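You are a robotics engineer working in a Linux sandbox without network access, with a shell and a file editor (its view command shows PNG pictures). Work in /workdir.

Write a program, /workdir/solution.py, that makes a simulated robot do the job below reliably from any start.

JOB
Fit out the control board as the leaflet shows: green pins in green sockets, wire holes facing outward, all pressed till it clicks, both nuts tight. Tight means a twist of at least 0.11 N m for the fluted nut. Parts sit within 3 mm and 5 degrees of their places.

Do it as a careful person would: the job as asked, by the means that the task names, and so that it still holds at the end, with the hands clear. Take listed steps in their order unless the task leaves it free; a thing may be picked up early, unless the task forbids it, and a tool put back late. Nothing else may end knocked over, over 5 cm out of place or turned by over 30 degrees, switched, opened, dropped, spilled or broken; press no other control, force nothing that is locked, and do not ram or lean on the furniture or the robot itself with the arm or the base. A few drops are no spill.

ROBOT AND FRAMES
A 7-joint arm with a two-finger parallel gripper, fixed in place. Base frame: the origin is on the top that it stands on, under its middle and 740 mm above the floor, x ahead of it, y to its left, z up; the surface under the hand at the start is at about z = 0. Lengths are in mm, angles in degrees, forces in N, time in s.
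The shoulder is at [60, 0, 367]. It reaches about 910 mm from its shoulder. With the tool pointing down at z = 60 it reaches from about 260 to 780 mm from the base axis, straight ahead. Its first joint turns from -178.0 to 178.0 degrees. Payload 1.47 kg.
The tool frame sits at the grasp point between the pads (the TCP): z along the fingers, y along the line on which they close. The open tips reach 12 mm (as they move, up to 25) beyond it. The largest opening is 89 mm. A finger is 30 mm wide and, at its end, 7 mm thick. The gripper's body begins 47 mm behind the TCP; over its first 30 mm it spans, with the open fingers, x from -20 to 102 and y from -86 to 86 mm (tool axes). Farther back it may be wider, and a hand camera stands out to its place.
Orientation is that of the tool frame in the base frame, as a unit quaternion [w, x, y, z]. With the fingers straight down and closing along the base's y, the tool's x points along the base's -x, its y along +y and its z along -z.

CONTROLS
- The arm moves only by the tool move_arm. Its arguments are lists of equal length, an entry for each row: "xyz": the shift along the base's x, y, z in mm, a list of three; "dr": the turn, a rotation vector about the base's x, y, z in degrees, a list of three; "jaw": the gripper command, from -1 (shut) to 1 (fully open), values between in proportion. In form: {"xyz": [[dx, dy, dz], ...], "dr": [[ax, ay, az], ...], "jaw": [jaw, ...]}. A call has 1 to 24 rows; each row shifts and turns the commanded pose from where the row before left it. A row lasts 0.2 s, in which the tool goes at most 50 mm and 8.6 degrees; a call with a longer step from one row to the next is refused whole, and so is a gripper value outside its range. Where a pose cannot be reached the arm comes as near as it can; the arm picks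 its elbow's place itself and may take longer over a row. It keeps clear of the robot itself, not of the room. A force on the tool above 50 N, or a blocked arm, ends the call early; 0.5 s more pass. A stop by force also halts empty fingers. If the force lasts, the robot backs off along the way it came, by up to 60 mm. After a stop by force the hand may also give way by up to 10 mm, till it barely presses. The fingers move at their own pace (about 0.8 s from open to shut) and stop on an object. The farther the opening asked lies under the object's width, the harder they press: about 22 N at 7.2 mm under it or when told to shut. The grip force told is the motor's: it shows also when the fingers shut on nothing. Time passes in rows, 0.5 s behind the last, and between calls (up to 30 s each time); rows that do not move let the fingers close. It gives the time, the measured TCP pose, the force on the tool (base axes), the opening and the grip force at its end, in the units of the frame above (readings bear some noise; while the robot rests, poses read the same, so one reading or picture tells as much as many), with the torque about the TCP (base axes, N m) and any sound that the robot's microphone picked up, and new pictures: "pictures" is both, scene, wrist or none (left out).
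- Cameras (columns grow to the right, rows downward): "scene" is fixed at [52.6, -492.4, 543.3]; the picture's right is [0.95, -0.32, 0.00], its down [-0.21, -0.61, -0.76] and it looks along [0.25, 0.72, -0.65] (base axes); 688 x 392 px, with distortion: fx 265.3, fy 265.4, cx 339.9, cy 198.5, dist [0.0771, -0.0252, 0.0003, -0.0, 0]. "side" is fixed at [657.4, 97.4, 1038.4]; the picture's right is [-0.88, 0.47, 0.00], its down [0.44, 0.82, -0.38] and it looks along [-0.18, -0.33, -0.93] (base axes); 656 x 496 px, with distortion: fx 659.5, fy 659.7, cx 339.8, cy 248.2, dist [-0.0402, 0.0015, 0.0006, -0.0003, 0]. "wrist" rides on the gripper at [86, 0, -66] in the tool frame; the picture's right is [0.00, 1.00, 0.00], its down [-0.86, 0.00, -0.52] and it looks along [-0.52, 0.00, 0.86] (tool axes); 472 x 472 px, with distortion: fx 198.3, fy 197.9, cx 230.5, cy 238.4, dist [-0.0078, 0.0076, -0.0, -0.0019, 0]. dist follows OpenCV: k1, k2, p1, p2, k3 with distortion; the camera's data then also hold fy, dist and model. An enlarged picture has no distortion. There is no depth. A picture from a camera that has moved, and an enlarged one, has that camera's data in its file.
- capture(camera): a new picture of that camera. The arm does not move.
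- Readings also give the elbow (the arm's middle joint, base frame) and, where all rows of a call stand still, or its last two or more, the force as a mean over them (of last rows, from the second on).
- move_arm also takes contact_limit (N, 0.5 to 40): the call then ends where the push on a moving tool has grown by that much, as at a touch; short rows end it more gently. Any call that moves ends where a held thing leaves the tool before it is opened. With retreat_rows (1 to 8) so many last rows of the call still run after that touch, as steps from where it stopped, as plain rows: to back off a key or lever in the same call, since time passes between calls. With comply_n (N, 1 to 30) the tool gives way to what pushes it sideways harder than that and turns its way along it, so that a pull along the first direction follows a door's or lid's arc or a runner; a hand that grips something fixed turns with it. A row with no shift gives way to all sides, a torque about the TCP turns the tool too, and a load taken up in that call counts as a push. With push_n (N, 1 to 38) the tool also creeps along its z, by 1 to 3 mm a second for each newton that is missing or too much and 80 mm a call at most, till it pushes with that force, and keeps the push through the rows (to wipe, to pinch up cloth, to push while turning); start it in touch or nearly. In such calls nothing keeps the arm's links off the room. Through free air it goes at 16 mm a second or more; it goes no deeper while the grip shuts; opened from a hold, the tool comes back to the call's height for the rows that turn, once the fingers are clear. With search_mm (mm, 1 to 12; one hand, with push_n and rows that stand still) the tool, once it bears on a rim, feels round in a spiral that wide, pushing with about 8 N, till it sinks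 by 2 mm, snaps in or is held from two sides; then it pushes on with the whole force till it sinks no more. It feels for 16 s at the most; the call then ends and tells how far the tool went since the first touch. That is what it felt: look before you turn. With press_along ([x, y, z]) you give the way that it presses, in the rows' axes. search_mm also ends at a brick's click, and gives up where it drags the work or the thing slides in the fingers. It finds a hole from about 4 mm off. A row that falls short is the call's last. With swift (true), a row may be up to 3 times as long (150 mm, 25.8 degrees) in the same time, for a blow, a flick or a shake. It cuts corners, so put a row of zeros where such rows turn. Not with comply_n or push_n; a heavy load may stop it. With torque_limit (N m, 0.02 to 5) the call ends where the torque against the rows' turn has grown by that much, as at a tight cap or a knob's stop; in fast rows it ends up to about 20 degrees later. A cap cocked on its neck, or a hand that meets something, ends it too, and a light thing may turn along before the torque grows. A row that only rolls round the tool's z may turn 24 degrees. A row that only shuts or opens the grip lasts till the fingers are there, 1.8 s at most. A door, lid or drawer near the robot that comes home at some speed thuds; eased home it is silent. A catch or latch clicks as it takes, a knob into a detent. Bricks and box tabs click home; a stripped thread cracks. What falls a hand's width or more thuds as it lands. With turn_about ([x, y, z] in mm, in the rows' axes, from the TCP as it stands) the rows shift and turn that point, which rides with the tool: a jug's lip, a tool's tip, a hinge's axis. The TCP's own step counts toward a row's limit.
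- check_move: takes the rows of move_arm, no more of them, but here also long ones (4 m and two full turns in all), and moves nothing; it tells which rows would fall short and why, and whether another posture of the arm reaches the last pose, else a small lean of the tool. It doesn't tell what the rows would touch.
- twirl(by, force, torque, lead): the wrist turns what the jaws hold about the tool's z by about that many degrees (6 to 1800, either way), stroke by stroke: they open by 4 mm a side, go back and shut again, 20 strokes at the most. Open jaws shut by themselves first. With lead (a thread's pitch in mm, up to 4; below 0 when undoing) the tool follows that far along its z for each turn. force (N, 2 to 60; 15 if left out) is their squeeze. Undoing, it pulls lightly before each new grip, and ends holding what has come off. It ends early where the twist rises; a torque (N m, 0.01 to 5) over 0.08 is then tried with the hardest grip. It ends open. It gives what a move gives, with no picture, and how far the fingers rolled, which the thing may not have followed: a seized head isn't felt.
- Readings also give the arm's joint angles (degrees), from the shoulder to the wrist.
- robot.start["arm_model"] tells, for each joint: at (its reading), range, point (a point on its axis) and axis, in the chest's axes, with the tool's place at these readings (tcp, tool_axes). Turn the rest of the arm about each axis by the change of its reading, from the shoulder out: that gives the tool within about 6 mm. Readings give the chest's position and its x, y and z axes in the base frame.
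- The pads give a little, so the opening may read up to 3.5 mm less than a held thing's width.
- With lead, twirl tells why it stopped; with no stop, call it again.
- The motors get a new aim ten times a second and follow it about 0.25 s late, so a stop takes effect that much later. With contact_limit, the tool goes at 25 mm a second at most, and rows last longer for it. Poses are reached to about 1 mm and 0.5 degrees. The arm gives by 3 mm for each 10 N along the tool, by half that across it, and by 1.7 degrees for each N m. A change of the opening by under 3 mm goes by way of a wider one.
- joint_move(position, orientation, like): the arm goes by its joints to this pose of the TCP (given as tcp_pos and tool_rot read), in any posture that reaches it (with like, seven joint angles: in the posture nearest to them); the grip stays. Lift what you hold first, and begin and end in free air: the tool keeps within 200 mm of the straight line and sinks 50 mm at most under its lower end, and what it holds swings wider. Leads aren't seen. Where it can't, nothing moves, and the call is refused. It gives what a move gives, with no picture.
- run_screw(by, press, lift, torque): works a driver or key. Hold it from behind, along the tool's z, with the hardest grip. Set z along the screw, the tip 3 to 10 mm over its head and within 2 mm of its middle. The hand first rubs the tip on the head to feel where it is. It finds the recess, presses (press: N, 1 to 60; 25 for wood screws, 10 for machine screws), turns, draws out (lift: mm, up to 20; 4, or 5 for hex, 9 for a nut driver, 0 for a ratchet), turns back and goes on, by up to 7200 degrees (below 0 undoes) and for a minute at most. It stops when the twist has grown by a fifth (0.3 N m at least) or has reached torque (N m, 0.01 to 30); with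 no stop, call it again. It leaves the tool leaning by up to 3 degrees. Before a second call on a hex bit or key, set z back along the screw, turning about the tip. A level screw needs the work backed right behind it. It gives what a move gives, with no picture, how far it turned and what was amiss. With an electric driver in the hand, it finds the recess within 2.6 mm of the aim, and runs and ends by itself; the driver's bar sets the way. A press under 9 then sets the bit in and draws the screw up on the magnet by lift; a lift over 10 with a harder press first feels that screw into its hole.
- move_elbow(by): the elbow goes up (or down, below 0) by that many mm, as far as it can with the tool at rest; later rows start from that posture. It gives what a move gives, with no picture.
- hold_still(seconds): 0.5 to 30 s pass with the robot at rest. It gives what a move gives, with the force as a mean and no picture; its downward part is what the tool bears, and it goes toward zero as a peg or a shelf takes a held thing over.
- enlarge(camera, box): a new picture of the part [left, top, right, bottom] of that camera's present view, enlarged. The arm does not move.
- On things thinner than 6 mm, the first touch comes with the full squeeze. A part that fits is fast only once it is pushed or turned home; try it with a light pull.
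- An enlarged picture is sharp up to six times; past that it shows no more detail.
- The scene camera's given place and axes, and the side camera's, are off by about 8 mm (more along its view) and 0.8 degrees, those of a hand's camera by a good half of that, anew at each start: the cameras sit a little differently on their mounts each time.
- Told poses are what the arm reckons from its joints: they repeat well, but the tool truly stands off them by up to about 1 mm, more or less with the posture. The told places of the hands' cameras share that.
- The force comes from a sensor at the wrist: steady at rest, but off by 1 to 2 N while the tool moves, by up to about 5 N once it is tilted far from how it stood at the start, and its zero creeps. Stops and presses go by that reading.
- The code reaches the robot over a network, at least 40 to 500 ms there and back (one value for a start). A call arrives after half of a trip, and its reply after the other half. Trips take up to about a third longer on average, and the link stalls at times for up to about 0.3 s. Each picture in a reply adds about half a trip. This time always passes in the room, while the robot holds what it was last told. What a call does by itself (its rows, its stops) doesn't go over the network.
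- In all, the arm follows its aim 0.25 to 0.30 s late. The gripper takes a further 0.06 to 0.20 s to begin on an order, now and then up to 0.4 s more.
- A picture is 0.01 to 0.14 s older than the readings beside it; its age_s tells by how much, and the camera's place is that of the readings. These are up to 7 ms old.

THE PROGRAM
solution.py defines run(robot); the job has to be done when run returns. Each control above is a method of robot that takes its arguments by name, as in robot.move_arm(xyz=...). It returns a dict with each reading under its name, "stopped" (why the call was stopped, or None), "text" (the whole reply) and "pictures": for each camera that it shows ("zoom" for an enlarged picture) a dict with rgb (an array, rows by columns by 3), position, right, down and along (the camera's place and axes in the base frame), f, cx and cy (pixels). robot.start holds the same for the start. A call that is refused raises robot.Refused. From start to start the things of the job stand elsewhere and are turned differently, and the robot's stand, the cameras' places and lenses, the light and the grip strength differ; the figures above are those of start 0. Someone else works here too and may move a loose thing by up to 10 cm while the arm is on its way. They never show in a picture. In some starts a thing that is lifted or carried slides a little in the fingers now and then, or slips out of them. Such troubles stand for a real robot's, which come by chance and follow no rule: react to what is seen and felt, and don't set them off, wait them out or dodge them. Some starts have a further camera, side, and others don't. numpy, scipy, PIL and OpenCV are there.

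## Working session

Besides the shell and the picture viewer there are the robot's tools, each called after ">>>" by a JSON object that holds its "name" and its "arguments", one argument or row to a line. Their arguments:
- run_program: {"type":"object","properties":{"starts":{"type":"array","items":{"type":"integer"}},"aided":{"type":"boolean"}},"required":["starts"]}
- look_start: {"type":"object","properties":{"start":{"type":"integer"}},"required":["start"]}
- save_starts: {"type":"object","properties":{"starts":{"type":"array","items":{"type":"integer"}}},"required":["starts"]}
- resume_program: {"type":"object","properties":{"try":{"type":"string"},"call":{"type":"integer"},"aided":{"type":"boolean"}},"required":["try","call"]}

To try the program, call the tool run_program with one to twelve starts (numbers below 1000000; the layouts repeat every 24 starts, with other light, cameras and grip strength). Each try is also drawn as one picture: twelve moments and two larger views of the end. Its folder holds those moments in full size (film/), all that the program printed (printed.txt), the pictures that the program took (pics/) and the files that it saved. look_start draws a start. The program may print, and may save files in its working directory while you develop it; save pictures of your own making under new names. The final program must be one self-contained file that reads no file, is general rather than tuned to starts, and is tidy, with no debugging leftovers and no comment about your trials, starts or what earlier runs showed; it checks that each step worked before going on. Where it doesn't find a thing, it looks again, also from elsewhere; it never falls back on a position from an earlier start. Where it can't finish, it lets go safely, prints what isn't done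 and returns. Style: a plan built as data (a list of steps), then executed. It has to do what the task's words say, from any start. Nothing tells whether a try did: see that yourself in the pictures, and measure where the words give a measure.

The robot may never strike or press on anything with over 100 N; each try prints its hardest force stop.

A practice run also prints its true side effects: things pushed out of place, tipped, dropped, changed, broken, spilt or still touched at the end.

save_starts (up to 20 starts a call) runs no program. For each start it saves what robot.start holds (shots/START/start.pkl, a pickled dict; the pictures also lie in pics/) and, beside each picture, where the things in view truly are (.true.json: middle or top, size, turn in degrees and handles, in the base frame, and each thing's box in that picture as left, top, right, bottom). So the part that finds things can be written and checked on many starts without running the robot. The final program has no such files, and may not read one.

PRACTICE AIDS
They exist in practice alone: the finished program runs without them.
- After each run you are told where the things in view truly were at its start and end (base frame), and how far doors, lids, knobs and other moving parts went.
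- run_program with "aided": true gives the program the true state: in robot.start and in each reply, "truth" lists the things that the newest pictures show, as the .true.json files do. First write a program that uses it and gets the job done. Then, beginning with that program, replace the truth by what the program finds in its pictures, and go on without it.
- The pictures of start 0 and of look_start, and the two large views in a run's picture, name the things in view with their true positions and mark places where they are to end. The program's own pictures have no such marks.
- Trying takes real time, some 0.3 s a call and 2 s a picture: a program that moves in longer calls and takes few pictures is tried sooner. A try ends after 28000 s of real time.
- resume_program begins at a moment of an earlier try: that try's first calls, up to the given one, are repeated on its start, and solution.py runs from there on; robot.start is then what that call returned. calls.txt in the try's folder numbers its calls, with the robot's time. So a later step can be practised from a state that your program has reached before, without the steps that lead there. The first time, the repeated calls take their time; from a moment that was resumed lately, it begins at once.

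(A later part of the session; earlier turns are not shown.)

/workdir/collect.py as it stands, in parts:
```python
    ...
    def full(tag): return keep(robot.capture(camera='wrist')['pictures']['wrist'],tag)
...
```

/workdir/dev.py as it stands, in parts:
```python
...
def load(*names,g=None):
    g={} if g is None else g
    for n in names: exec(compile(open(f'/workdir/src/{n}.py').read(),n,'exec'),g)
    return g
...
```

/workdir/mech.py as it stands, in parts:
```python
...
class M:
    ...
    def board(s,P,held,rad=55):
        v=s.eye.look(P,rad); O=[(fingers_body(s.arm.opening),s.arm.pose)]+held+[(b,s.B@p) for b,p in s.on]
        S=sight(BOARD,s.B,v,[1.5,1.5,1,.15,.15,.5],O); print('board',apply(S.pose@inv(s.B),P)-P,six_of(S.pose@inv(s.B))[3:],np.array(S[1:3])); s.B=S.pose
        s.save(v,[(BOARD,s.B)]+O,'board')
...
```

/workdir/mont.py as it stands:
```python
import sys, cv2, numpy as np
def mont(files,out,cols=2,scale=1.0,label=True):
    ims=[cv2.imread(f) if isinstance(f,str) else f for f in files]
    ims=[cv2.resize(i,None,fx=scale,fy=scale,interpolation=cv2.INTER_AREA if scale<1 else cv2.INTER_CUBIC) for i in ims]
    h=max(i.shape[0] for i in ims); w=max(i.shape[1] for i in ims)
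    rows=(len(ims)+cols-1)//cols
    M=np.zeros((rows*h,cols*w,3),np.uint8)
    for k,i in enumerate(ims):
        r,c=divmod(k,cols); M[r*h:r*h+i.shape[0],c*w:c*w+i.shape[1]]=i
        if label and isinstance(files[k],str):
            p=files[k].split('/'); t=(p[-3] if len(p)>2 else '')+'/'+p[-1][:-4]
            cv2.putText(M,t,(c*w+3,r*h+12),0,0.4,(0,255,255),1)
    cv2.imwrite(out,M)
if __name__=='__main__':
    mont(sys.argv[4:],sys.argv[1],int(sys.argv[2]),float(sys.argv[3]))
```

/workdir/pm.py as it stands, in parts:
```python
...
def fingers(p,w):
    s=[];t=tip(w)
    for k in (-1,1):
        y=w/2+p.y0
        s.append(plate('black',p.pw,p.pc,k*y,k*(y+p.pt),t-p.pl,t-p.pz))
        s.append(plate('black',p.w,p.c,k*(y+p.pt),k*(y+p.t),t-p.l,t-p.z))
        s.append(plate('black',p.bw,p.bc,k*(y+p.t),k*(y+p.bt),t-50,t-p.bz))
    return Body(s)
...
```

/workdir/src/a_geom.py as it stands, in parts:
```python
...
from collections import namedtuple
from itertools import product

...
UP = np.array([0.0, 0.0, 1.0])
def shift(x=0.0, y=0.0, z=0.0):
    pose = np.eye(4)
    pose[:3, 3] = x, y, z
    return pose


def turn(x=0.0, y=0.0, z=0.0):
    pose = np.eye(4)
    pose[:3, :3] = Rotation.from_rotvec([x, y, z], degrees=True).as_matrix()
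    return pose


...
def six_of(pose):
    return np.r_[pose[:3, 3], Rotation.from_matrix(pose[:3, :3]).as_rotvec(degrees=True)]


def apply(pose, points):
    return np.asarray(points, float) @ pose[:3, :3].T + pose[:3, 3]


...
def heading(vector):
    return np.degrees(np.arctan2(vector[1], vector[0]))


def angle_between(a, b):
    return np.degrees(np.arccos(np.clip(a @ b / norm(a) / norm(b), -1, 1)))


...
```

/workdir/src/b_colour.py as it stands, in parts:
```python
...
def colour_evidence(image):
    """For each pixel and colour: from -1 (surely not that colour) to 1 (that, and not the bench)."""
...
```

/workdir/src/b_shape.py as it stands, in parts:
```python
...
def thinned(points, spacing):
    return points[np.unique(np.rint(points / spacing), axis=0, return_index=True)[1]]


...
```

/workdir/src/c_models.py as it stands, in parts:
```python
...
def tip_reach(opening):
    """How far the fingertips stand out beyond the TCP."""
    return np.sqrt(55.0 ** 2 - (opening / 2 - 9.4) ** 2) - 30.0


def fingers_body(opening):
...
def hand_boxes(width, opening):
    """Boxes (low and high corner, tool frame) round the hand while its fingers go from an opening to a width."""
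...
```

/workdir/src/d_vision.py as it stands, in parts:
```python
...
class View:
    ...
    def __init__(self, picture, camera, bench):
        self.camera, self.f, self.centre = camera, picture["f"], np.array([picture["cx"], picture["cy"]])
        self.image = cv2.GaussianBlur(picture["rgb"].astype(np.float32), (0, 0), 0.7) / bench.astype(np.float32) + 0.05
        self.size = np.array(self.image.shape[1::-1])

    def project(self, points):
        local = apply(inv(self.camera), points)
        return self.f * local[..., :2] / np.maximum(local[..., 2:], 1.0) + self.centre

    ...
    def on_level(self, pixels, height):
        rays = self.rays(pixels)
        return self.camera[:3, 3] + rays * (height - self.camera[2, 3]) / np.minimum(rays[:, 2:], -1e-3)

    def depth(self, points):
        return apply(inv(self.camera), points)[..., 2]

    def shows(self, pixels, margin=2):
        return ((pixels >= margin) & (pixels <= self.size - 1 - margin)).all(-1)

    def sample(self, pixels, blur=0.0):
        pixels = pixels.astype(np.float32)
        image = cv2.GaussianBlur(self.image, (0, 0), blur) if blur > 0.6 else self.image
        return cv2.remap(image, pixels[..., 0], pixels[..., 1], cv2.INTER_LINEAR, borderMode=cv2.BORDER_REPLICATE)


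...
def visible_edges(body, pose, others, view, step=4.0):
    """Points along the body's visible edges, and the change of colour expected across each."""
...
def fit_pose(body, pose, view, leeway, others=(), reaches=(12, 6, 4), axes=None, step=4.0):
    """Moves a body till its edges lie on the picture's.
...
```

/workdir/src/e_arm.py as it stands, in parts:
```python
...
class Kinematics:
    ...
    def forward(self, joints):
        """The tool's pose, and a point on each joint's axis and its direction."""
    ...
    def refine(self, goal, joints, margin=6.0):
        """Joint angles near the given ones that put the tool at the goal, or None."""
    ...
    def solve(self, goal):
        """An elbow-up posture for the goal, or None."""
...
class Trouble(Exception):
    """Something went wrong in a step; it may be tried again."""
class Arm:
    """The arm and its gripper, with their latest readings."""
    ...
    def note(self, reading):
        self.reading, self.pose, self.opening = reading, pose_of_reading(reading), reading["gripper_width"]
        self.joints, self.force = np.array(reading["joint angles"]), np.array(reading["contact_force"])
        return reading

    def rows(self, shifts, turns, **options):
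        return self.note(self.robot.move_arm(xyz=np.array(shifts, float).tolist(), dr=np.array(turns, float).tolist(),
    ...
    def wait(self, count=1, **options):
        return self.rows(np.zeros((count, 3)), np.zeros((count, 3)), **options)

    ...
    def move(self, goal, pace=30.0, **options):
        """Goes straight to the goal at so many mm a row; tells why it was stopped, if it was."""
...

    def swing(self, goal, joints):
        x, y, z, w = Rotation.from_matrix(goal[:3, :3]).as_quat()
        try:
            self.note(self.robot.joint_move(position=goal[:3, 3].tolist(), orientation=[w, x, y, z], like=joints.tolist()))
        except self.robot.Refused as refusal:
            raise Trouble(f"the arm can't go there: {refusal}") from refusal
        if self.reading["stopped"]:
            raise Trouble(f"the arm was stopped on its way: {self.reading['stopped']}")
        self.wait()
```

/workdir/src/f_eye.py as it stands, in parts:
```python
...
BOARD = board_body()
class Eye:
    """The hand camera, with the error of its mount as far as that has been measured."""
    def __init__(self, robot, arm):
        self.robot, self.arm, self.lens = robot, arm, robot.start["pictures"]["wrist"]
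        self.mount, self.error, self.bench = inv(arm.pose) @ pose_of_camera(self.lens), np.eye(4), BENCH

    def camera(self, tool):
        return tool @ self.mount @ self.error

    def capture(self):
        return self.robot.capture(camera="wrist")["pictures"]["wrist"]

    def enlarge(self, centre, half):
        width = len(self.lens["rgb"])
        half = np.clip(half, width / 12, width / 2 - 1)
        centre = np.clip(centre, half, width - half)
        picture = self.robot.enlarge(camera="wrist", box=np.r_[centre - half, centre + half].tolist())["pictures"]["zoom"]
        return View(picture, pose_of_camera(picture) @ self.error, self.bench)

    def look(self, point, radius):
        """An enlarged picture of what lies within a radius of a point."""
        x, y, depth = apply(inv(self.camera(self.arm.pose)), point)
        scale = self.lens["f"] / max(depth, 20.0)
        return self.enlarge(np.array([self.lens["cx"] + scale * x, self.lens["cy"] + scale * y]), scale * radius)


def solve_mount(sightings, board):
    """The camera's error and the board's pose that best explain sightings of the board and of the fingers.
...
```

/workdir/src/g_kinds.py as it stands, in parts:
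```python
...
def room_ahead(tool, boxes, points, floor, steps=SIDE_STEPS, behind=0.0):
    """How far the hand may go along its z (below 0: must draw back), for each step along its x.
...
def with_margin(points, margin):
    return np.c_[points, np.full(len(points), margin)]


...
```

```bash
cd /workdir && cat > src/h_room.py <<'E'
# ---------------------------------------------------------------- what stands on the bench, and ways past it

LIFT, DRAW_BACK = 20.0, 70.0


class Thing:
    """A loose part and its pose."""

    def __init__(self, kind, pose):
        self.kind, self.pose = kind, pose

    def middle(self):
        return apply(self.pose, self.kind.body.middle)


class Room:
    """All that is known to take up space: the board, the parts, tall furniture and low clutter."""

    def __init__(self, kinematics):
        self.kinematics, self.board, self.loose, self.fitted = kinematics, None, [], []
        self.clutter, self.bare = np.zeros((0, 3)), np.zeros((0, 3))
        self.set_tall(np.zeros((0, 3)))

    def set_tall(self, points):
        column = [apply(turn(z=a), [55, 0, z]) + self.kinematics.foot for a in range(0, 360, 20) for z in range(120, 440, 20)]
        self.tall = np.r_[points, column]
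        self.tall_tree = KDTree(self.tall)

    def board_scene(self):
        return [] if self.board is None else [(BOARD, self.board)] + [(kind.body, self.board @ seat) for kind, seat in self.fitted]

    def scene(self, without=None):
        return self.board_scene() + [(thing.kind.body, thing.pose) for thing in self.loose if thing is not without]

    def obstacles(self, without=None):
        fixed = [with_margin(apply(pose, body.outline), 0.8) for body, pose in self.board_scene()]
        loose = [with_margin(apply(t.pose, t.kind.body.outline), 2.5) for t in self.loose if t is not without]
        return np.concatenate(fixed + loose + [with_margin(self.clutter, 1.5), with_margin(self.tall, 11)])

    def spare_spots(self, without=None):
        """A few roomy places within easy reach, where a part can be set down."""
        reach = norm((self.bare - self.kinematics.foot)[:, :2], axis=1)
        places = self.bare[(reach > 380) & (reach < 590)]
        if not len(places):
            return []
        space = KDTree(self.obstacles(without)[:, :2]).query(places[:, :2])[0]
        merit = np.minimum(space, 90) - 0.05 * norm(places - self.board[:3, 3], axis=1)
        spots = []
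        for k in np.argsort(-merit):
            if space[k] > 35 and len(spots) < 3 and all(norm(places[k] - spot) > 70 for spot in spots):
                spots.append(places[k] * [1, 1, 0])
        return spots

    def arm_is_clear(self, joints):
        points = self.kinematics.forward(joints)[1]
        links = np.concatenate([np.linspace(points[a], points[b], 8) for a, b in ((3, 4), (5, 6))])
        return links[:, 2].min() > 75 and self.tall_tree.query(links)[0].min() > 68

    def posture(self, *tools):
        """Joint angles for the last pose, if the arm reaches all of them in turn and stays clear."""
        joints = None
        for tool in tools:
            joints = self.kinematics.solve(tool) if joints is None else self.kinematics.refine(tool, joints)
            if joints is None or not self.arm_is_clear(joints):
                return None
        return joints

    def way_is_clear(self, start, end, boxes, points, extra):
        """Whether hand and arm stay clear while the joints turn evenly; midway by an extra margin."""
        ends = np.array([self.kinematics.forward(joints)[0][:3, 3] for joints in (start, end)])
        for joints in np.linspace(start, end, int(np.abs(end - start).max() / 3) + 3)[1:-1]:
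            tool = self.kinematics.forward(joints)[0]
            margin = min(extra, 0.2 * norm(ends - tool[:3, 3], axis=1).min()) - 0.5
            if room_ahead(tool, boxes, points + [0, 0, 0, margin], 15, np.zeros(1))[0] < 0 or not self.arm_is_clear(joints):
                return False
        return True


def hover_over(tool):
    return shift(z=LIFT) @ tool @ shift(z=-DRAW_BACK)


class Stand:
    """A pose that a part has or is to have, with the cost of each grip that is possible there."""

    def __init__(self, kind, pose, floor, lean, points, foot, onward=None):
        self.kind, self.pose, self.floor, self.onward, self.rooms = kind, pose, floor, onward, {}
        self.points = points[norm(points[:, :3] - pose[:3, 3], axis=1) < 420]
        tools = pose @ np.array([grip.tool for grip in kind.grips])
        leans = np.degrees(np.arccos(np.clip(-tools[:, 2, 2], -1, 1)))
        outward = (pose[:3, 3] - foot)[:2] / norm((pose[:3, 3] - foot)[:2])
        costs = 0.6 * (leans / 30) ** 2 + 0.15 * (1 + tools[:, :2, 1] @ [-outward[1], outward[0]] * -1)
        self.costs = {k: costs[k] for k in np.flatnonzero((leans < lean + 4) & (np.abs(tools[:, 2, 1]) < 0.3))}

    def room(self, k):
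        if k not in self.rooms:
            grip = self.kind.grips[k]
            self.rooms[k] = room_ahead(self.pose @ grip.tool, grip.boxes, self.points, self.floor + 0.6, behind=DRAW_BACK)
        return self.rooms[k]


# Carrying a part from where it is to a goal: the tool's pose in the part's frame, and the area held.
Carry = namedtuple("Carry", "cost key tool width area goal")


def firmest_hold(grip, room):
    """The step along x and the depth at which the pads hold most of the face, and that area."""
    pad_end = np.maximum(room, -40) + tip_reach(grip.width) - 1.4
    inside = np.minimum(15 - np.abs(grip.face[:, :1] - SIDE_STEPS), pad_end - grip.face[:, 1:])
    areas = np.clip(inside + 0.5, 0, 1).sum(0)
    best = (areas * (1 - 0.004 * np.abs(SIDE_STEPS))).argmax()
    return grip.tool @ shift(SIDE_STEPS[best], 0, room[best]), areas[best]


class Planner:
    """Chooses how to take a part to its seat: in one go, or by way of a spare spot."""

    def __init__(self, room, thing, seat, barred):
        self.room, self.kind, self.barred = room, thing.kind, barred
        self.points, self.spots, self.stages = room.obstacles(thing), room.spare_spots(thing), {}
        self.start = self.stand(thing.pose, apply(thing.pose, self.kind.body.points)[:, 2].min())
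        self.seats = [self.stand(room.board @ seat @ alike, room.board[2, 3] + PCB_TOP, self.kind.lean) for alike in self.kind.symmetries]

    def stand(self, pose, floor, lean=60, onward=None):
        return Stand(self.kind, pose, floor, lean, self.points, self.room.kinematics.foot, onward)

    def best_carry(self, start, goals, limit=np.inf):
        pairs = sorted((cost + goal.costs[k], n, k) for n, goal in enumerate(goals) for k, cost in start.costs.items() if k in goal.costs)
        best, reached = None, {}
        for cost, n, k in pairs:
            grip, goal = self.kind.grips[k], goals[n]
            if cost + 0.15 >= limit:
                break
            room = np.minimum(grip.room, start.room(k))
            if reached.get(k) is False or start is self.start and k in self.barred or firmest_hold(grip, room)[1] < 11:
                continue
            tool, area = firmest_hold(grip, np.minimum(room, goal.room(k)))
            if area < 11 or cost + 25 / area >= limit:
                continue
            reached[k] = self.reaches(start.pose @ tool)
            if reached[k] and self.reaches(goal.pose @ tool) and (goal.onward is None or goal.onward(goal)):
                best = Carry(cost + 25 / area, k, tool, grip.width, area, goal)
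                limit = best.cost - 0.1
        return best

    def reaches(self, tool):
        return self.room.posture(shift(z=-3) @ tool, hover_over(tool)) is not None

    def staged(self, rest):
        """Stands at the spare spots for one way of lying; each tells whether the part gets on from there."""
        if rest not in self.stages:
            known = {}

            def onward(stand):
                if stand not in known:
                    known[stand] = self.next_carry(stand, rest) is not None
                return known[stand]

            self.stages[rest] = [self.stand(shift(*spot) @ turn(z=yaw) @ self.kind.rests[rest], BENCH_TOP, onward=onward)
                                 for spot in self.spots for yaw in range(0, 360, 30)]
        return self.stages[rest]

    def next_carry(self, start, rests):
        """The first carry on the way to the seat; it may set the part down in so many of its rests."""
        direct = self.best_carry(start, self.seats)
        if direct and (direct.cost < 2.5 or start is not self.start):
            return direct
        for rest in range(rests):
            carry = self.best_carry(start, self.staged(rest), direct.cost - 1.5 if direct else np.inf)
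            if carry:
                return carry
        return direct

    def first_carry(self):
        down = self.start.pose[2, :3]
        gaps = [min(angle_between(down, alike[:3, :3] @ rest[2, :3]) for alike in self.kind.symmetries) for rest in self.kind.rests]
        return self.next_carry(self.start, int(np.argmin(gaps)) + 1)


E
cat > src/i_scout.py <<'E'
# ---------------------------------------------------------------- looking round

def stereo_points(first, second, hand):
    """Points in space, and their colours, from two views taken side by side."""
    baseline = second.camera[:3, 3] - first.camera[:3, 3]
    right = baseline / norm(baseline)
    down = np.cross(first.camera[:3, 2] + second.camera[:3, 2], right)
    axes = np.c_[right, down / norm(down), np.cross(right, down / norm(down))]
    span, (width, height) = 128, first.size
    rays = np.dstack([*((np.mgrid[-span:width, 0:height].T - first.size / 2) / first.f).transpose(2, 0, 1), np.ones((height, width + span))]) @ axes.T
    images, masks = [], []
    for view in (first, second):
        pixels = view.project(view.camera[:3, 3] + 500 * rays)
        images.append(np.clip(view.sample(pixels) * 120, 0, 255).astype(np.uint8))
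        masks.append(view.shows(pixels, 4) & ~view.lookup(hand, pixels))
    matcher = cv2.StereoSGBM_create(0, span, 5, 600, 2400, 1, 0, 15, 150, 1, cv2.STEREO_SGBM_MODE_HH)
    disparity = matcher.compute(*images) / 16
    rows, columns = np.nonzero((disparity > 8) & masks[0])
    both = masks[1][rows, np.maximum(columns - disparity[rows, columns].astype(int), 0)]
    rows, columns = rows[both], columns[both]
    points = first.camera[:3, 3] + rays[rows, columns] * first.f * norm(baseline) / disparity[rows, columns, None]
    return points, images[0][rows, columns] / 120 - 0.05


def solid_part(points, cell=10.0):
    """The cells that many points fall in and that hang together in large lumps."""
    cells, counts = np.unique(np.rint(points / cell).astype(int), axis=0, return_counts=True)
    cells = cells[counts >= 3]
    grid = np.zeros(np.ptp(cells, axis=0) + 1, bool)
    index = tuple((cells - cells.min(0)).T)
    grid[index] = True
    lumps = ndimage.label(grid, np.ones((3, 3, 3)))[0][index]
    return cells[np.bincount(lumps)[lumps] > 40] * cell


def blobs(view, mask, least, most, height):
    """Where patches of a mask lie on the bench, if their area in mm² is within bounds; large ones first."""
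    closed = cv2.morphologyEx(mask.astype(np.uint8), cv2.MORPH_CLOSE, np.ones((3, 3)))
    _, _, stats, centres = cv2.connectedComponentsWithStats(closed)
    places = view.on_level(centres, height)[1:]
    areas = stats[1:, cv2.CC_STAT_AREA] * (view.depth(places) / view.f) ** 2
    return [places[k] for k in np.argsort(-areas) if least < areas[k] < most]


def is_convincing(sighting):
    return sighting.quality > 0.45 and sighting.agreement > 0.4


class Scout:
    """Moves the hand about, maps the bench and finds the board and the parts."""

    def __init__(self, arm, eye, room):
        self.arm, self.eye, self.room, self.pairs, self.tiles = arm, eye, room, {}, {}
        self.bearing = heading(arm.pose[:3, 3] - arm.kinematics.foot)

    def station(self, bearing, outer):
        radius, lean = (450, 25) if outer else (370, 0)
        return shift(*self.arm.kinematics.foot) @ turn(z=bearing) @ shift(radius, 0, 345) @ turn(z=180) @ turn(y=lean) @ TOOL_DOWN

    def stations(self):
        return [(self.bearing + a, True) for a in (-50, -25, 0, 25, 50)] + [(self.bearing + a, False) for a in (45, 15, -15, -45)]

    def travel(self, goal, joints=None, load=None):
        """Takes the hand to a pose in free air, over higher ground where the direct way is not clear."""
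        arm, room = self.arm, self.room
        joints = room.posture(goal) if joints is None else joints
        if joints is None:
            raise Trouble("the hand can't get there")
        boxes, points = hand_boxes(arm.opening, arm.opening), room.obstacles()
        boxes = boxes if load is None else np.r_[boxes, [[load.min(0), load.max(0)]]]
        raised = [shift(z=np.clip(260 - pose[2, 3], 0, 110)) @ pose for pose in (arm.pose, goal)]
        up, down = [(pose, arm.kinematics.refine(pose, near)) for pose, near in zip(raised, (arm.joints, joints))]
        high = [(pose, room.posture(pose)) for pose in (self.station(self.bearing, False) @ shift(z=60), self.station(self.bearing, False))]
        detours = [[], [up], [down], [up, down]] + [way for top in high for way in ([top], [up, top], [top, down], [up, top, down])]
        for extra, detour in product((22, 6), detours):
            legs = detour + [(goal, joints)]
            postures = [arm.joints] + [posture for _, posture in legs]
            if all(p is not None for p in postures) and all(room.way_is_clear(a, b, boxes, points, extra) for a, b in zip(postures, postures[1:])):
                if all(arm.swing(*leg) for leg in legs):
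                    return
                if norm(arm.joints - postures[0]) > 1:
                    break
        raise Trouble("no clear way was found")

    def take_pair(self, bearing, outer):
        views = []
        for aside in (-3.5, 3.5):
            self.travel(self.station(bearing + aside, outer))
            views.append(self.eye.whole_view())
        self.pairs[bearing, outer] = views, self.eye.hand_mask(views[1]), self.eye.error
        return views[1]

    def map_tall_things(self):
        found = []
        for views, hand, error in self.pairs.values():
            found.append(stereo_points(*[view.moved(inv(error) @ self.eye.error) for view in views], hand)[0])
        points = np.concatenate(found)
        points = points[(points[:, 2] > 28) & (norm(points - self.arm.kinematics.foot, axis=1) < 1050)]
        for body, pose in self.room.scene():
            local = apply(inv(pose), points)
            points = points[((local < body.low - 22) | (local > body.high + 22)).any(1)]
        self.room.set_tall(solid_part(points))

    def learn_bench_colour(self, views, hand):
        points, colours = stereo_points(*views, hand)
        level = colours[np.abs(points[:, 2]) < 22]
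        if len(level) > 5000:
            self.eye.bench = np.median(level, axis=0) * views[0].bench
        return len(level) > 5000

    def spot_board(self):
        view = self.eye.whole_view()
        for place in blobs(view, colour_evidence(view.image)[..., COLOUR_NAMES.index("pcb")] > 0.3, 2500, 30000, PCB_TOP):
            sighting = search(BOARD, [np.eye(4)], self.eye.look(place, 165), place, 70, self.room.scene(), sag=8)
            if sighting.quality > 0.45 and sighting.agreement > 0.4:
                return sighting.pose
        return None

    def find_board(self):
        self.room.board = None
        for aside in (0, 30, -30, 60, -60, 90, -90, 15, -15, 45, -45):
            place = (self.bearing + aside, True)
            try:
                self.take_pair(*place)
            except Trouble:
                continue
            if self.learn_bench_colour(*self.pairs[place][:2]):
                pose = self.spot_board()
                if pose is not None:
                    self.room.board = pose
                    return
        raise Trouble("the control board was not found")

    def calibrate(self):
        """Measures how the camera sits on the hand, from the board seen from several sides and from the fingers."""
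        arm, eye, room = self.arm, self.eye, self.room
        flat = shift(*room.board[:2, 3]) @ turn(z=heading(room.board[:, 0]))
        target, sightings = apply(flat, [0, -15, PCB_TOP]), []

        def add(body, pose, view, leeway, slack, known):
            sighting = sight(body, pose, view, leeway, slack=slack)
            fit = fit_pose(body, sighting.pose, view, leeway, reaches=(4, 3))
            if fit.quality > (0.58 if known is None else 0.42):
                sightings.append((view.camera @ inv(eye.error), view.camera, body, fit, known))
                eye.error, room.board = solve_mount(sightings, flat)

        for yaw, lean in ((180, 25), (215, 0), (260, 0), (300, 0), (180, 0), (140, 0), (100, 0), (60, 0)):
            tool = turn(z=self.bearing + yaw) @ turn(y=lean) @ TOOL_DOWN
            tool = shift(*(target - apply(tool, eye.mount[:3, 3] + 300 * np.array([-0.55, 0, 0.835])))) @ tool
            if room_ahead(tool, hand_boxes(FULL_OPENING, FULL_OPENING), room.obstacles() + [0, 0, 0, 20], 0, np.zeros(1))[0] >= 0:
                try:
                    self.travel(tool)
                except Trouble:
                    continue
                add(BOARD, room.board, eye.look(target, 105), [8, 8, 8, 1, 1, 1.5], 12 if len(sightings) < 3 else 5, None)
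        if len(sightings) < 3:
            raise Trouble("the board was not seen clearly from enough sides")
        self.travel(self.station(self.bearing + 15, True))
        for opening in (45, 30, 18):
            arm.grip(opening)
            add(fingers_body(arm.opening), arm.pose, eye.look(apply(arm.pose, [8, 0, 10]), opening / 2 + 20), [2, 2, 2, 0.3, 0.3, 0.3], 2.5, arm.pose)
        arm.grip(FULL_OPENING)

    def hunt(self, wanted, place, any_rest):
        """Looks from one station for parts of the wanted kinds; a kind is struck off as it is found."""
        self.travel(self.station(*place))
        width = self.eye.width
        view = self.eye.enlarge(width * np.array([0.5, 0.29 if place[1] else 0.38]), width / 4)
        evidence, hidden = colour_evidence(view.image), self.eye.hand_mask(view)
        self.tiles[place] = view, ~hidden & (evidence[..., 1:].max(-1) < 0.25)
        for x, y in view.project(self.room.tall[view.depth(self.room.tall) > 50]):
            cv2.circle(hidden.view(np.uint8), (int(x), int(y)), 7, 1, -1)
        cv2.fillConvexPoly(hidden.view(np.uint8), cv2.convexHull(view.project(apply(self.room.board, BOARD.points)).astype(np.int32)), 1)
        for kind in list(dict.fromkeys(wanted)):
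            body, mask = kind.body, (evidence[..., kind.colours].max(-1) > 0.3) & ~hidden
            for spot in blobs(view, mask, 0.15 * body.radius ** 2, 4 * body.radius ** 2, body.middle[2] / 2):
                if kind in wanted and all(norm((t.middle() - spot)[:2]) > min(t.kind.body.radius, 25) for t in self.room.loose):
                    close = self.eye.look(spot, 1.4 * body.radius + 10)
                    others = [(fingers_body(self.arm.opening), self.arm.pose)] + self.room.scene()
                    sighting = search(body, kind.rests if any_rest else kind.rests[:1], close, spot, 0.5 * body.radius + 5, others)
                    if is_convincing(sighting):
                        self.room.loose.append(Thing(kind, sighting.pose))
                        wanted.remove(kind)

    def map_clutter(self):
        """Sorts the bench into bare places and those where something unknown lies."""
        grid = np.mgrid[-900:900:3.0, -900:900:3.0, 3:4].reshape(3, -1).T + self.arm.kinematics.foot
        seen, bare = np.zeros((2, len(grid)), bool)
        for view, mask in self.tiles.values():
            pixels = view.project(grid)
            shown = view.shows(pixels) & (view.depth(grid) > 50)
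            seen |= shown
            bare[shown] |= view.lookup(mask, pixels[shown])
        unknown = grid[ndimage.binary_opening((seen & ~bare).reshape(600, 600), np.ones((2, 2))).ravel()]
        known = np.concatenate([apply(pose, body.outline) for body, pose in self.room.scene()])
        on_board = (np.abs(apply(inv(self.room.board), unknown)[:, :2]) < BOARD.high[:2]).all(1)
        unknown = unknown[~on_board & (KDTree(known[:, :2]).query(unknown[:, :2])[0] > 7)]
        self.room.clutter, self.room.bare = thinned(unknown, 4) + 7 * UP, thinned(grid[bare], 15)

    def survey(self, kinds):
        self.arm.move(shift(z=max(0.0, 380 - self.arm.pose[2, 3])) @ self.arm.pose)
        self.find_board()
        self.bearing = heading(self.room.board[:3, 3] - self.arm.kinematics.foot)
        for place in self.stations():
            self.take_pair(*place)
        self.map_tall_things()
        self.calibrate()
        self.map_tall_things()
        wanted = list(kinds)
        for place in self.stations():
            self.hunt(wanted, place, False)
        self.map_tall_things()
        self.map_clutter()
        return wanted


E
python3 - <<'E'
s=open('/workdir/src/d_vision.py').read()
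s=s.replace('''        self.size = np.array(self.image.shape[1::-1])
''','''        self.size, self.bench = np.array(self.image.shape[1::-1]), bench

    def moved(self, change):
        view = copy(self)
        view.camera = self.camera @ change
        return view
''')
s=s.replace('''    def sample(self''','''    def lookup(self, mask, pixels):
        columns, rows = np.moveaxis(np.clip(np.rint(pixels), 0, self.size - 1).astype(int), -1, 0)
        return mask[rows, columns]

    def sample(self''')
open('/workdir/src/d_vision.py','w').write(s)
s=open('/workdir/src/a_geom.py').read()
s=s.replace("from itertools","from copy import copy\nfrom itertools")
open('/workdir/src/a_geom.py','w').write(s)
s=open('/workdir/src/f_eye.py').read()
old=s[s.index('    def capture'):s.index('        picture = self.robot.enlarge')]
s=s.replace(old,'''    def enlarge(self, centre, half):
        half = np.clip(half, self.width / 12, self.width / 2 - 1)
        centre = np.clip(centre, half, self.width - half)
''')
s=s.replace('''    def look(self''','''    def whole_view(self):
        return self.enlarge(np.full(2, self.width / 2), self.width)

    def hand_mask(self, view):
        mask = np.zeros(view.size[::-1], np.uint8)
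        for low, high in hand_boxes(self.arm.opening - 4, self.arm.opening + 4)[:-4]:
            corners = view.project(apply(self.arm.pose, list(product(*zip(low, high)))))
            cv2.fillConvexPoly(mask, cv2.convexHull(corners.astype(np.int32)), 1)
        return cv2.dilate(mask, np.ones((15, 15))) > 0

    def look(self''')
s=s.replace('''np.eye(4), BENCH
''','''np.eye(4), BENCH
        self.width = len(self.lens["rgb"])
''')
open('/workdir/src/f_eye.py','w').write(s)
s=open('/workdir/src/e_arm.py').read()
old=s[s.index('    def swing'):]
s=s.replace(old,'''    def swing(self, goal, joints):
        """Goes by the joints; False if the robot finds no way."""
        x, y, z, w = Rotation.from_matrix(goal[:3, :3]).as_quat()
        try:
            self.note(self.robot.joint_move(position=goal[:3, 3].tolist(), orientation=[w, x, y, z], like=joints.tolist()))
        except self.robot.Refused:
            return False
        if self.reading["stopped"]:
            raise Trouble(f"the arm was stopped on its way: {self.reading['stopped']}")
        self.wait()
        return True


''')
s=s.replace('''        return reading

''','''        if "heard" in reading:
            self.sounds.append(reading["heard"])
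        return reading

''')
open('/workdir/src/e_arm.py','w').write(s)
E
cat > build.py <<'E'
import glob,sys
code=''.join(open(f).read() for f in sorted(glob.glob('/workdir/src/*.py'))).rstrip()+'\n'
for extra in sys.argv[1:]: code+='\n\n'+open(f'/workdir/{extra}').read()
open('/workdir/solution.py','w').write(code)
E
cat > shim.py <<'E'
# ---- dev shim
import pickle as _pk, time as _tm, os as _os, traceback as _tb
np.set_printoptions(suppress=True,linewidth=200,precision=2)
_log=open('log.txt','w'); _n=[0]; _S={'calls':0}
def log(*a): print(f"[{_S['calls']}]",*a,file=_log,flush=True)
def _overlay(view,scene,name):
    rgb=np.clip((view.image-0.05)*view.bench,0,255); im=(255*(rgb[:,:,::-1]/255.)**0.75).astype(np.uint8).copy()
    b,p=scene[0]; e=visible_edges(b,p,list(scene[1:]),view,step=4)
    for u in e.pixels: cv2.circle(im,tuple(np.round(u).astype(int).tolist()),0,(0,255,255),-1)
    cv2.imwrite(f'v{_S["calls"]:04d}_{name}.jpg',im)
def _name(body):
    for k,v in globals().items():
        if isinstance(v,Kind) and v.body is body: return k
    return 'BOARD' if body is BOARD else 'FINGERS'
_sight=sight; _search=search
def sight(body,pose,view,leeway,others=(),*a,**k):
    s=_sight(body,pose,view,leeway,others,*a,**k)
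    if not _S.get('in'):
        log('  sight',_name(body),'d',apply(s.pose,body.middle)-apply(pose,body.middle),six_of(s.pose@inv(pose))[3:],'q %.2f a %.2f'%s[1:3]); _overlay(view,[(body,s.pose)]+list(others),_name(body))
    return s
def search(body,rests,view,near,within,others=(),*a,**k):
    _S['in']=1; t=_tm.time(); s=_search(body,rests,view,near,within,others,*a,**k); _S['in']=0
    log('  search',_name(body),len(rests),'at',apply(s.pose,body.middle),'yaw %.0f tilt %.0f'%(heading(s.pose[:,0]),angle_between(s.pose[:3,2],UP)),'q %.2f a %.2f'%s[1:3],'%.1fs'%(_tm.time()-t)); _overlay(view,[(body,s.pose)]+list(others),'s_'+_name(body))
    return s
class _Robot:
    def __init__(s,r): s.r=r; s.start=r.start; s.Refused=r.Refused
    def __getattr__(s,n):
        def f(**k):
            _S['calls']+=1
            try: r=getattr(s.r,n)(**k)
            except s.Refused as e: log(n,'REFUSED',str(e)[:200]); raise
            if n!='enlarge':
                o={a:b for a,b in k.items() if a not in('xyz','dr','jaw','position','orientation','like')}
                extra={a:b for a,b in r.items() if a not in s.start and a not in('truth','mean force') and not a.startswith('joints allow')}
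                log(n,len(k.get('xyz',[])) or '',o or '','t',r['time'],r['tcp_pos'],'F',r['contact_force'],'w',r['gripper_width'],r['gripper_force'],'j',np.round(r['joint angles']).astype(int) if n=='joint_move' else '',(r['stopped'] or '')[:60],extra or '')
            return r
        return f
if 'run' in globals():
    _run=run
    def run(robot):
        t=_tm.time()
        try: _run(_Robot(robot))
        finally: print('real %.0f s'%(_tm.time()-t))
E
cat > t_survey.py <<'E'
def run(robot):
    robot=_Robot(robot); t=_tm.time()
    arm=Arm(robot); eye=Eye(robot,arm); room=Room(arm.kinematics); scout=Scout(arm,eye,room)
    kinds=[AXIS_DRIVER]*3+[EXTRUDER_DRIVER]*2+[GREEN_TERMINAL]*2+[ORANGE_TERMINAL,BLUE_FUSE,RED_FUSE,RADIO,SPACER,SPACER,BRACKET,NUT,NUT,FAN]
    missing=scout.survey(kinds)
    print('missing',[k.name for k in missing],'err',six_of(eye.error),'board',six_of(room.board),'real',_tm.time()-t)
    _pk.dump(dict(error=eye.error,bench=eye.bench,board=room.board,loose=[(_name(t.kind.body),t.pose) for t in room.loose],tall=room.tall,clutter=room.clutter,bare=room.bare,bearing=scout.bearing,start={k:v for k,v in robot.start.items() if k!='pictures'}),open('world.pkl','wb'))
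E
python3 build.py shim.py t_survey.py
```

```text
(no output)
```

>>> {"name": "run_program", "arguments": {
  "starts": [3]
}}

```text
start 3: the program ran to its end; ended at 207 s after 332 calls; force stops 0; side effects: none; picture: runs/013_start3/film.png
truly, at the start (base frame, mm): control board middle [450.0, -263.0, 31.0], turned 180.0 degrees; tall spacer middle [745.0, -56.0, 16.0], turned -43.0 degrees; tall spacer middle [662.0, -25.0, 16.0], turned 107.0 degrees; fan bracket middle [285.0, -295.0, 7.0], turned -92.0 degrees; axis driver middle [389.0, -68.0, 11.0], turned -94.0 degrees; axis driver middle [577.0, -180.0, 11.0], turned -178.0 degrees; axis driver middle [577.0, -63.0, 11.0], turned 75.0 degrees; extruder driver middle [651.0, -303.0, 11.0], turned 71.0 degrees; extruder driver middle [496.0, -76.0, 11.0], turned 54.0 degrees; radio module middle [547.0, 41.0, 7.0], turned 166.0 degrees; terminal block middle [330.0, -310.0, 12.0], turned -88.0 degrees; terminal block middle [216.0, -327.0, 12.0], turned -118.0 degrees; terminal block middle [334.0, -49.0, 12.0], turned -90.0 degrees; flat fuse middle [289.0, -141.0, 5.0], turned -88.0 degrees; flat fuse middle [138.0, -333.0, 3.0], turned 139.0 degrees; fluted nut middle [266.0, -104.0, 6.0], turned 131.0 degrees
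truly, at the end (base frame, mm): control board middle [450.0, -263.0, 31.0], turned 180.0 degrees; tall spacer middle [745.0, -56.0, 16.0], turned -43.0 degrees; tall spacer middle [662.0, -25.0, 16.0], turned 107.0 degrees; fan bracket middle [285.0, -295.0, 7.0], turned -92.0 degrees; axis driver middle [389.0, -68.0, 11.0], turned -94.0 degrees; axis driver middle [577.0, -180.0, 11.0], turned -178.0 degrees; axis driver middle [577.0, -63.0, 11.0], turned 75.0 degrees; extruder driver middle [651.0, -303.0, 11.0], turned 71.0 degrees; extruder driver middle [496.0, -76.0, 11.0], turned 54.0 degrees; radio module middle [547.0, 41.0, 7.0], turned 166.0 degrees; terminal block middle [330.0, -310.0, 12.0], turned -88.0 degrees; terminal block middle [216.0, -327.0, 12.0], turned -118.0 degrees; terminal block middle [334.0, -49.0, 12.0], turned -90.0 degrees; flat fuse middle [289.0, -141.0, 5.0], turned -88.0 degrees; flat fuse middle [138.0, -333.0, 3.0], turned 139.0 degrees; fluted nut middle [266.0, -104.0, 6.0], turned 131.0 degrees
missing [] err [ 1.98 -3.37  7.99  0.19 -0.16 -0.1 ] board [ 449.45 -261.61   -0.24    0.09    0.09  179.96] real 273.32877373695374
```

```bash
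cd /workdir && grep -E 'search|sight|REFUSED' runs/013_start3/log.txt | awk '{ if ($2=="search") print $1,$3,$(NF-7),$(NF-5),$(NF-3),$(NF-1),$NF; else print }' | cut -c1-120 | paste - - | head -80; cat > t_world.py <<'E'
from dev import *
import sys
globals().update(load('a_geom','b_colour','b_shape','c_models','d_vision','d_find','e_arm','f_eye','g_kinds'))
ims=[]
for f in sys.argv[1:]:
    w=pickle.load(open(f,'rb')); im=np.zeros((520,520,3),np.uint8); R=turn(z=-34-w['bearing'])
    def dots(P,c,r):
        P=apply(R,P-[60,0,0])
        for k,p in enumerate(P): cv2.circle(im,(int((p[0]+130)/2),int((330-p[1])/2)),r,c if not callable(c) else c(p),-1)
    dots(w['bare'],(70,70,70),1); T=w['tall']; dots(T[np.argsort(-T[:,2])],lambda p:(0,int(min(255,p[2])),255),2); dots(w['clutter'],(255,120,0),1)
    dots(apply(w['board'],BOARD.outline),(255,255,255),0)
    for n,p in w['loose']: dots(apply(p,globals()[n].body.outline),(0,255,0),0)
    ims.append(im)
mont(ims,'tmp/a.png',min(3,len(ims)),1.5 if len(ims)==1 else 1)
E
python3 t_world.py runs/013_start3/world.pkl
```

```text
[9] BOARD 180 0 0.78 0.69 0.7s	[66]   sight BOARD d [-1.88 -0.51  0.03] [ 0.04 -0.03 -0.01] q 0.78 a 0.79
[69]   sight BOARD d [-1.06 -0.96  1.4 ] [-0.16 -0.07  0.04] q 0.80 a 0.74	[72]   sight BOARD d [ 0.11  0.04 -0.19] [-0.05  0.19 -0.02] q 0.80 a 0.77
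[75]   sight BOARD d [ 0.19 -0.22 -0.07] [ 0.03  0.15 -0.01] q 0.80 a 0.82	[78]   sight BOARD d [0.02 0.22 0.31] [ 0.04 -0.09 -0.05] q 0.74 a 0.66
[81]   sight BOARD d [ 0.28 -0.02  0.13] [0.04 0.04 0.02] q 0.71 a 0.60	[84]   sight BOARD d [ 0.02 -0.12  0.07] [-0.04  0.15  0.04] q 0.75 a 0.79
[87]   sight BOARD d [-0.08  0.02 -0.09] [-0.11  0.11  0.03] q 0.78 a 0.84	[91]   sight FINGERS d [-0.08  0.58 -0.36] [ 0.01  0.02 -0.12] q 0.52 a 0.67
[93]   sight FINGERS d [0.19 0.04 0.55] [ 0.03  0.08 -0.08] q 0.64 a 0.68	[95]   sight FINGERS d [ 0.18 -0.02  0.89] [ 0.01  0.09 -0.14] q 0.74 a 0.71
[100] RADIO 141 0 0.00 -0.18 0.3s	[101] RADIO 144 0 0.00 -0.16 0.3s
[102] RADIO 129 0 0.00 -0.13 0.3s	[103] RADIO 39 0 0.04 0.35 0.2s
[104] RADIO 162 0 0.00 -0.25 0.3s	[105] RADIO -94 0 0.04 0.28 0.2s
[106] RADIO -51 0 0.02 0.38 0.2s	[107] NUT 84 0 0.02 0.04 0.2s
[108] NUT 175 0 0.03 0.23 0.2s	[109] NUT 119 0 0.05 0.41 0.2s
[110] NUT -108 0 0.03 0.15 0.1s	[111] NUT 75 0 0.01 0.46 0.1s
[112] NUT 156 0 0.01 0.07 0.1s	[113] NUT 132 0 0.04 -0.21 0.1s
[114] FAN 38 0 0.10 -0.12 0.1s	[115] FAN 75 0 0.03 -0.14 0.1s
[116] FAN 142 0 0.11 0.03 0.1s	[117] FAN 29 0 0.03 -0.05 0.1s
[121] AXIS_DRIVER 136 0 0.20 0.42 0.3s	[122] AXIS_DRIVER 79 0 0.19 0.03 0.3s
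[123] AXIS_DRIVER 82 0 0.18 0.05 0.3s	[124] AXIS_DRIVER 80 0 0.18 0.01 0.3s
[125] AXIS_DRIVER 60 0 0.21 -0.50 0.3s	[126] EXTRUDER_DRIVER 127 0 0.31 0.46 0.3s
[127] EXTRUDER_DRIVER 15 0 0.15 -0.09 0.2s	[128] EXTRUDER_DRIVER 130 0 0.36 0.64 0.3s
[129] EXTRUDER_DRIVER 127 0 0.28 0.47 0.3s	[130] EXTRUDER_DRIVER 22 0 0.28 -0.06 0.2s
[131] GREEN_TERMINAL -79 0 0.29 0.33 0.1s	[132] GREEN_TERMINAL 156 0 0.18 -0.37 0.1s
[133] ORANGE_TERMINAL -96 0 0.25 0.70 0.1s	[134] ORANGE_TERMINAL 52 0 0.41 0.31 0.1s
[135] RED_FUSE -144 90 0.28 0.63 0.1s	[136] RED_FUSE -3 90 0.23 0.21 0.1s
[137] RED_FUSE -133 90 0.21 0.78 0.1s	[138] RED_FUSE -112 90 0.29 0.65 0.1s
[139] RED_FUSE 94 90 0.31 0.08 0.1s	[140] RED_FUSE -94 90 0.14 0.00 0.1s
[141] RED_FUSE -37 90 0.16 -0.07 0.1s	[142] RADIO 79 0 0.09 0.26 0.2s
[143] RADIO 122 0 0.07 0.36 0.2s	[144] RADIO 81 0 0.00 0.19 0.3s
[145] RADIO -96 0 0.14 0.05 0.2s	[146] RADIO 96 0 0.08 0.41 0.3s
[147] RADIO 127 0 0.12 0.37 0.3s	[148] RADIO 95 0 0.07 0.22 0.3s
[149] RADIO 69 0 0.09 0.25 0.3s	[150] RADIO -90 0 0.19 -0.11 0.2s
[151] RADIO -68 0 0.22 0.19 0.2s	[152] RADIO 84 0 0.00 0.18 0.3s
[153] RADIO -165 0 0.18 0.37 0.3s	[154] RADIO 122 0 0.11 0.19 0.2s
[155] RADIO 141 0 0.09 0.38 0.3s	[156] RADIO 111 0 0.00 0.18 0.2s
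[157] RADIO 133 0 0.09 0.36 0.2s	[158] RADIO 142 0 0.08 0.34 0.3s
[159] RADIO 87 0 0.12 0.31 0.3s	[160] RADIO 169 0 0.10 0.29 0.2s
[161] RADIO 180 0 0.00 0.21 0.3s	[162] RADIO 102 0 0.10 0.28 0.2s
[163] RADIO 147 0 0.14 0.25 0.3s	[164] RADIO -152 0 0.12 0.29 0.3s
[165] RADIO 141 0 0.13 0.32 0.2s	[166] RADIO 79 0 0.18 0.22 0.3s
[167] RADIO 101 0 0.11 0.27 0.2s	[168] RADIO 162 0 0.13 0.36 0.3s
[169] RADIO 112 0 0.11 0.37 0.2s	[170] RADIO -172 0 0.15 0.36 0.3s
[171] RADIO -180 0 0.22 0.33 0.3s	[172] RADIO 87 0 0.00 0.18 0.3s
[173] RADIO 111 0 0.00 0.17 0.3s	[174] RADIO 84 0 0.00 0.18 0.3s
[175] RADIO 68 0 0.06 0.19 0.3s	[176] RADIO -175 0 0.10 0.38 0.2s
[177] RADIO 173 0 0.10 0.35 0.3s	[178] RADIO 156 0 0.08 0.40 0.3s
[179] RADIO 79 0 0.12 0.24 0.2s	[180] RADIO 111 0 0.00 0.17 0.3s
[181] RADIO 178 0 0.12 0.37 0.3s	[182] RADIO 84 0 0.05 0.28 0.2s
[183] RADIO -15 0 0.09 0.34 0.3s	[184] RADIO 2 0 0.17 0.31 0.2s
[185] RADIO 96 0 0.03 0.25 0.2s	[186] RADIO 81 0 0.00 0.17 0.3s
[187] RADIO 81 0 0.00 0.18 0.3s	[188] NUT -148 0 0.15 0.33 0.2s
[189] NUT 30 0 0.23 -0.11 0.2s	[190] NUT 2 0 0.11 0.03 0.2s
[191] NUT 141 0 0.10 0.18 0.2s	[192] NUT -113 0 0.15 0.40 0.2s
[193] NUT 9 0 0.08 0.07 0.2s	[194] NUT 163 0 0.18 0.01 0.2s
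[195] NUT 69 0 0.08 0.28 0.2s	[196] NUT 35 0 0.08 0.10 0.2s
[197] NUT 128 0 0.15 -0.25 0.2s	[198] NUT 168 0 0.15 0.39 0.2s
[199] NUT 58 0 0.14 0.11 0.2s	[200] NUT 29 0 0.22 -0.02 0.2s
[201] NUT 47 0 0.23 0.02 0.2s	[202] NUT 114 0 0.17 -0.00 0.2s
[203] NUT 64 0 0.22 -0.06 0.2s	[204] NUT 100 0 0.23 -0.33 0.2s
[205] NUT 27 0 0.19 -0.06 0.2s	[206] NUT 60 0 0.15 -0.03 0.2s
[207] NUT 132 0 0.15 0.33 0.2s	[208] NUT 134 0 0.12 -0.46 0.2s
[209] NUT 122 0 0.21 -0.24 0.1s	[210] NUT 69 0 0.16 0.28 0.2s
[211] NUT 1 0 0.09 -0.44 0.2s	[212] NUT 60 0 0.13 0.13 0.2s
[213] NUT 86 0 0.13 0.23 0.2s	[214] NUT 30 0 0.08 -0.43 0.2s
[215] NUT 74 0 0.12 -0.43 0.2s	[216] FAN 100 0 0.16 0.22 0.1s
[217] FAN 29 0 0.14 -0.37 0.1s	[218] FAN 3 0 0.18 0.02 0.1s
[219] FAN 11 0 0.11 -0.02 0.1s	[220] FAN -167 0 0.10 0.02 0.1s
[221] FAN -177 0 0.18 0.01 0.1s	[222] FAN 74 0 0.17 -0.11 0.1s
[226] AXIS_DRIVER -178 0 0.74 0.73 0.2s	[227] AXIS_DRIVER 75 0 0.82 0.74 0.2s
[228] AXIS_DRIVER -166 0 0.13 0.09 0.3s	[229] EXTRUDER_DRIVER 71 0 0.64 0.53 0.2s
[230] EXTRUDER_DRIVER 123 0 0.12 -0.04 0.3s	[231] EXTRUDER_DRIVER 143 0 0.21 0.23 0.3s
[232] GREEN_TERMINAL -145 0 0.19 -0.22 0.2s	[233] BLUE_FUSE -115 90 0.22 0.45 0.1s
[234] RED_FUSE 104 90 0.25 0.65 0.1s	[235] RED_FUSE -91 90 0.25 0.46 0.1s
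[236] RED_FUSE -40 90 0.15 0.02 0.1s	[237] RED_FUSE -157 90 0.17 0.31 0.1s
[238] RADIO 129 0 0.01 0.17 0.3s	[239] RADIO 6 0 0.12 0.29 0.3s
[240] RADIO -155 0 0.12 -0.10 0.3s	[241] RADIO 114 0 0.10 0.34 0.3s
[242] RADIO 99 0 0.07 0.30 0.3s	[243] RADIO 94 0 0.08 0.28 0.3s
[244] RADIO 4 0 0.15 0.25 0.3s	[245] RADIO 108 0 0.15 0.08 0.3s
[246] RADIO 159 0 0.08 0.31 0.3s	[247] RADIO 155 0 0.06 0.30 0.3s
[248] RADIO 92 0 0.12 0.33 0.3s	[249] RADIO 156 0 0.11 0.28 0.2s
[250] RADIO -161 0 0.22 0.16 0.2s	[251] RADIO 63 0 0.04 0.21 0.2s
[252] RADIO 103 0 0.07 0.31 0.3s	[253] RADIO -142 0 0.13 -0.18 0.3s
```

View /workdir/tmp/a.png

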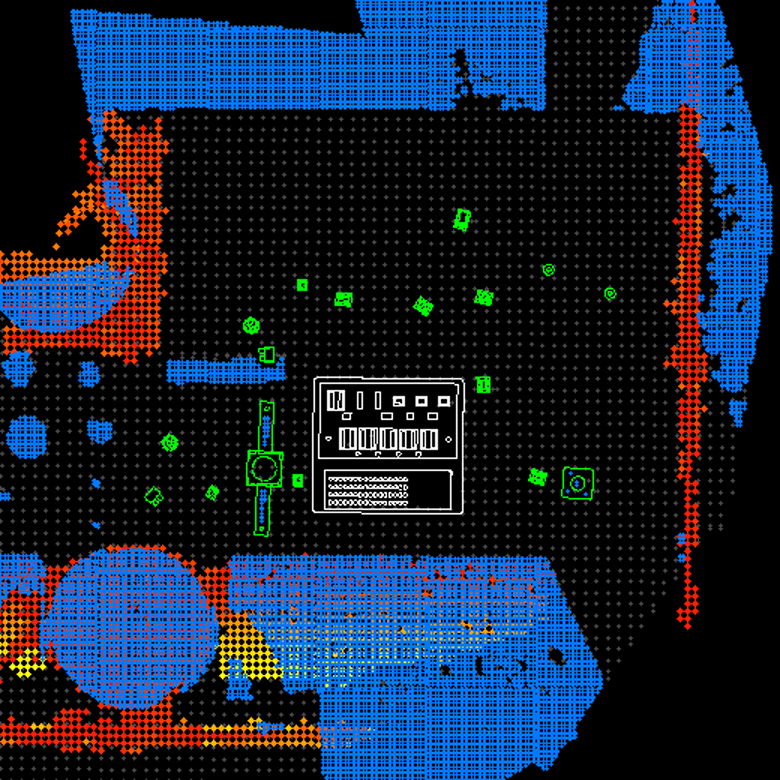

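```bash
cd /workdir && grep -E 'search' runs/013_start3/log.txt | awk '$(NF-3)>0.42' | cut -c1-120; python3 mont.py tmp/a.png 4 0.7 $(grep -E 'search' runs/013_start3/log.txt | awk '$(NF-3)>0.42 && ($3=="BLUE_FUSE"||$3=="FAN"||$3=="NUT"){gsub(/[\[\]]/,"",$1); printf "runs/013_start3/v%04d_s_%s.jpg ",$1,$3}')
```

```text
[9]   search BOARD 1 at [ 449.16 -258.54   38.55] yaw 180 tilt 0 q 0.78 a 0.69 0.7s
[226]   search AXIS_DRIVER 1 at [ 575.8  -179.52   11.5 ] yaw -178 tilt 0 q 0.74 a 0.73 0.2s
[227]   search AXIS_DRIVER 1 at [576.36 -63.37  11.47] yaw 75 tilt 0 q 0.82 a 0.74 0.2s
[229]   search EXTRUDER_DRIVER 1 at [ 649.3 -302.4   11.5] yaw 71 tilt 0 q 0.64 a 0.53 0.2s
[287]   search FAN 1 at [ 702.75 -310.42    5.45] yaw -4 tilt 0 q 0.90 a 0.88 0.1s
[291]   search EXTRUDER_DRIVER 1 at [495.29 -75.67  11.5 ] yaw 54 tilt 0 q 0.66 a 0.55 0.2s
[293]   search RADIO 1 at [546.26  40.47   7.2 ] yaw 166 tilt 0 q 0.76 a 0.43 0.2s
[294]   search SPACER 1 at [743.62 -56.56  16.29] yaw 54 tilt 0 q 0.66 a 0.90 0.1s
[295]   search SPACER 1 at [661.66 -25.27  16.29] yaw 33 tilt 0 q 0.67 a 0.86 0.1s
[308]   search AXIS_DRIVER 1 at [388.63 -66.95  11.48] yaw -94 tilt 0 q 0.83 a 0.71 0.3s
[309]   search ORANGE_TERMINAL 1 at [333.91 -48.11  12.09] yaw -89 tilt 0 q 0.84 a 0.89 0.1s
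[310]   search BLUE_FUSE 1 at [ 286.54 -141.47    3.  ] yaw 38 tilt 90 q 0.54 a 0.81 0.1s
[311]   search BRACKET 1 at [ 284.54 -293.42    6.94] yaw -92 tilt 0 q 0.80 a 0.93 0.2s
[313]   search NUT 1 at [ 265.68 -103.18    6.03] yaw 59 tilt 0 q 0.85 a 0.67 0.2s
[322]   search GREEN_TERMINAL 1 at [ 329.59 -308.82   12.09] yaw -88 tilt 0 q 0.78 a 0.87 0.1s
[323]   search GREEN_TERMINAL 1 at [ 215.38 -326.06   12.09] yaw -118 tilt 0 q 0.76 a 0.89 0.1s
[324]   search RED_FUSE 1 at [ 138.09 -332.05    2.98] yaw -155 tilt 90 q 0.89 a 0.86 0.1s
[326]   search NUT 1 at [ 158.13 -259.86    6.02] yaw -151 tilt 0 q 0.84 a 0.71 0.2s
```

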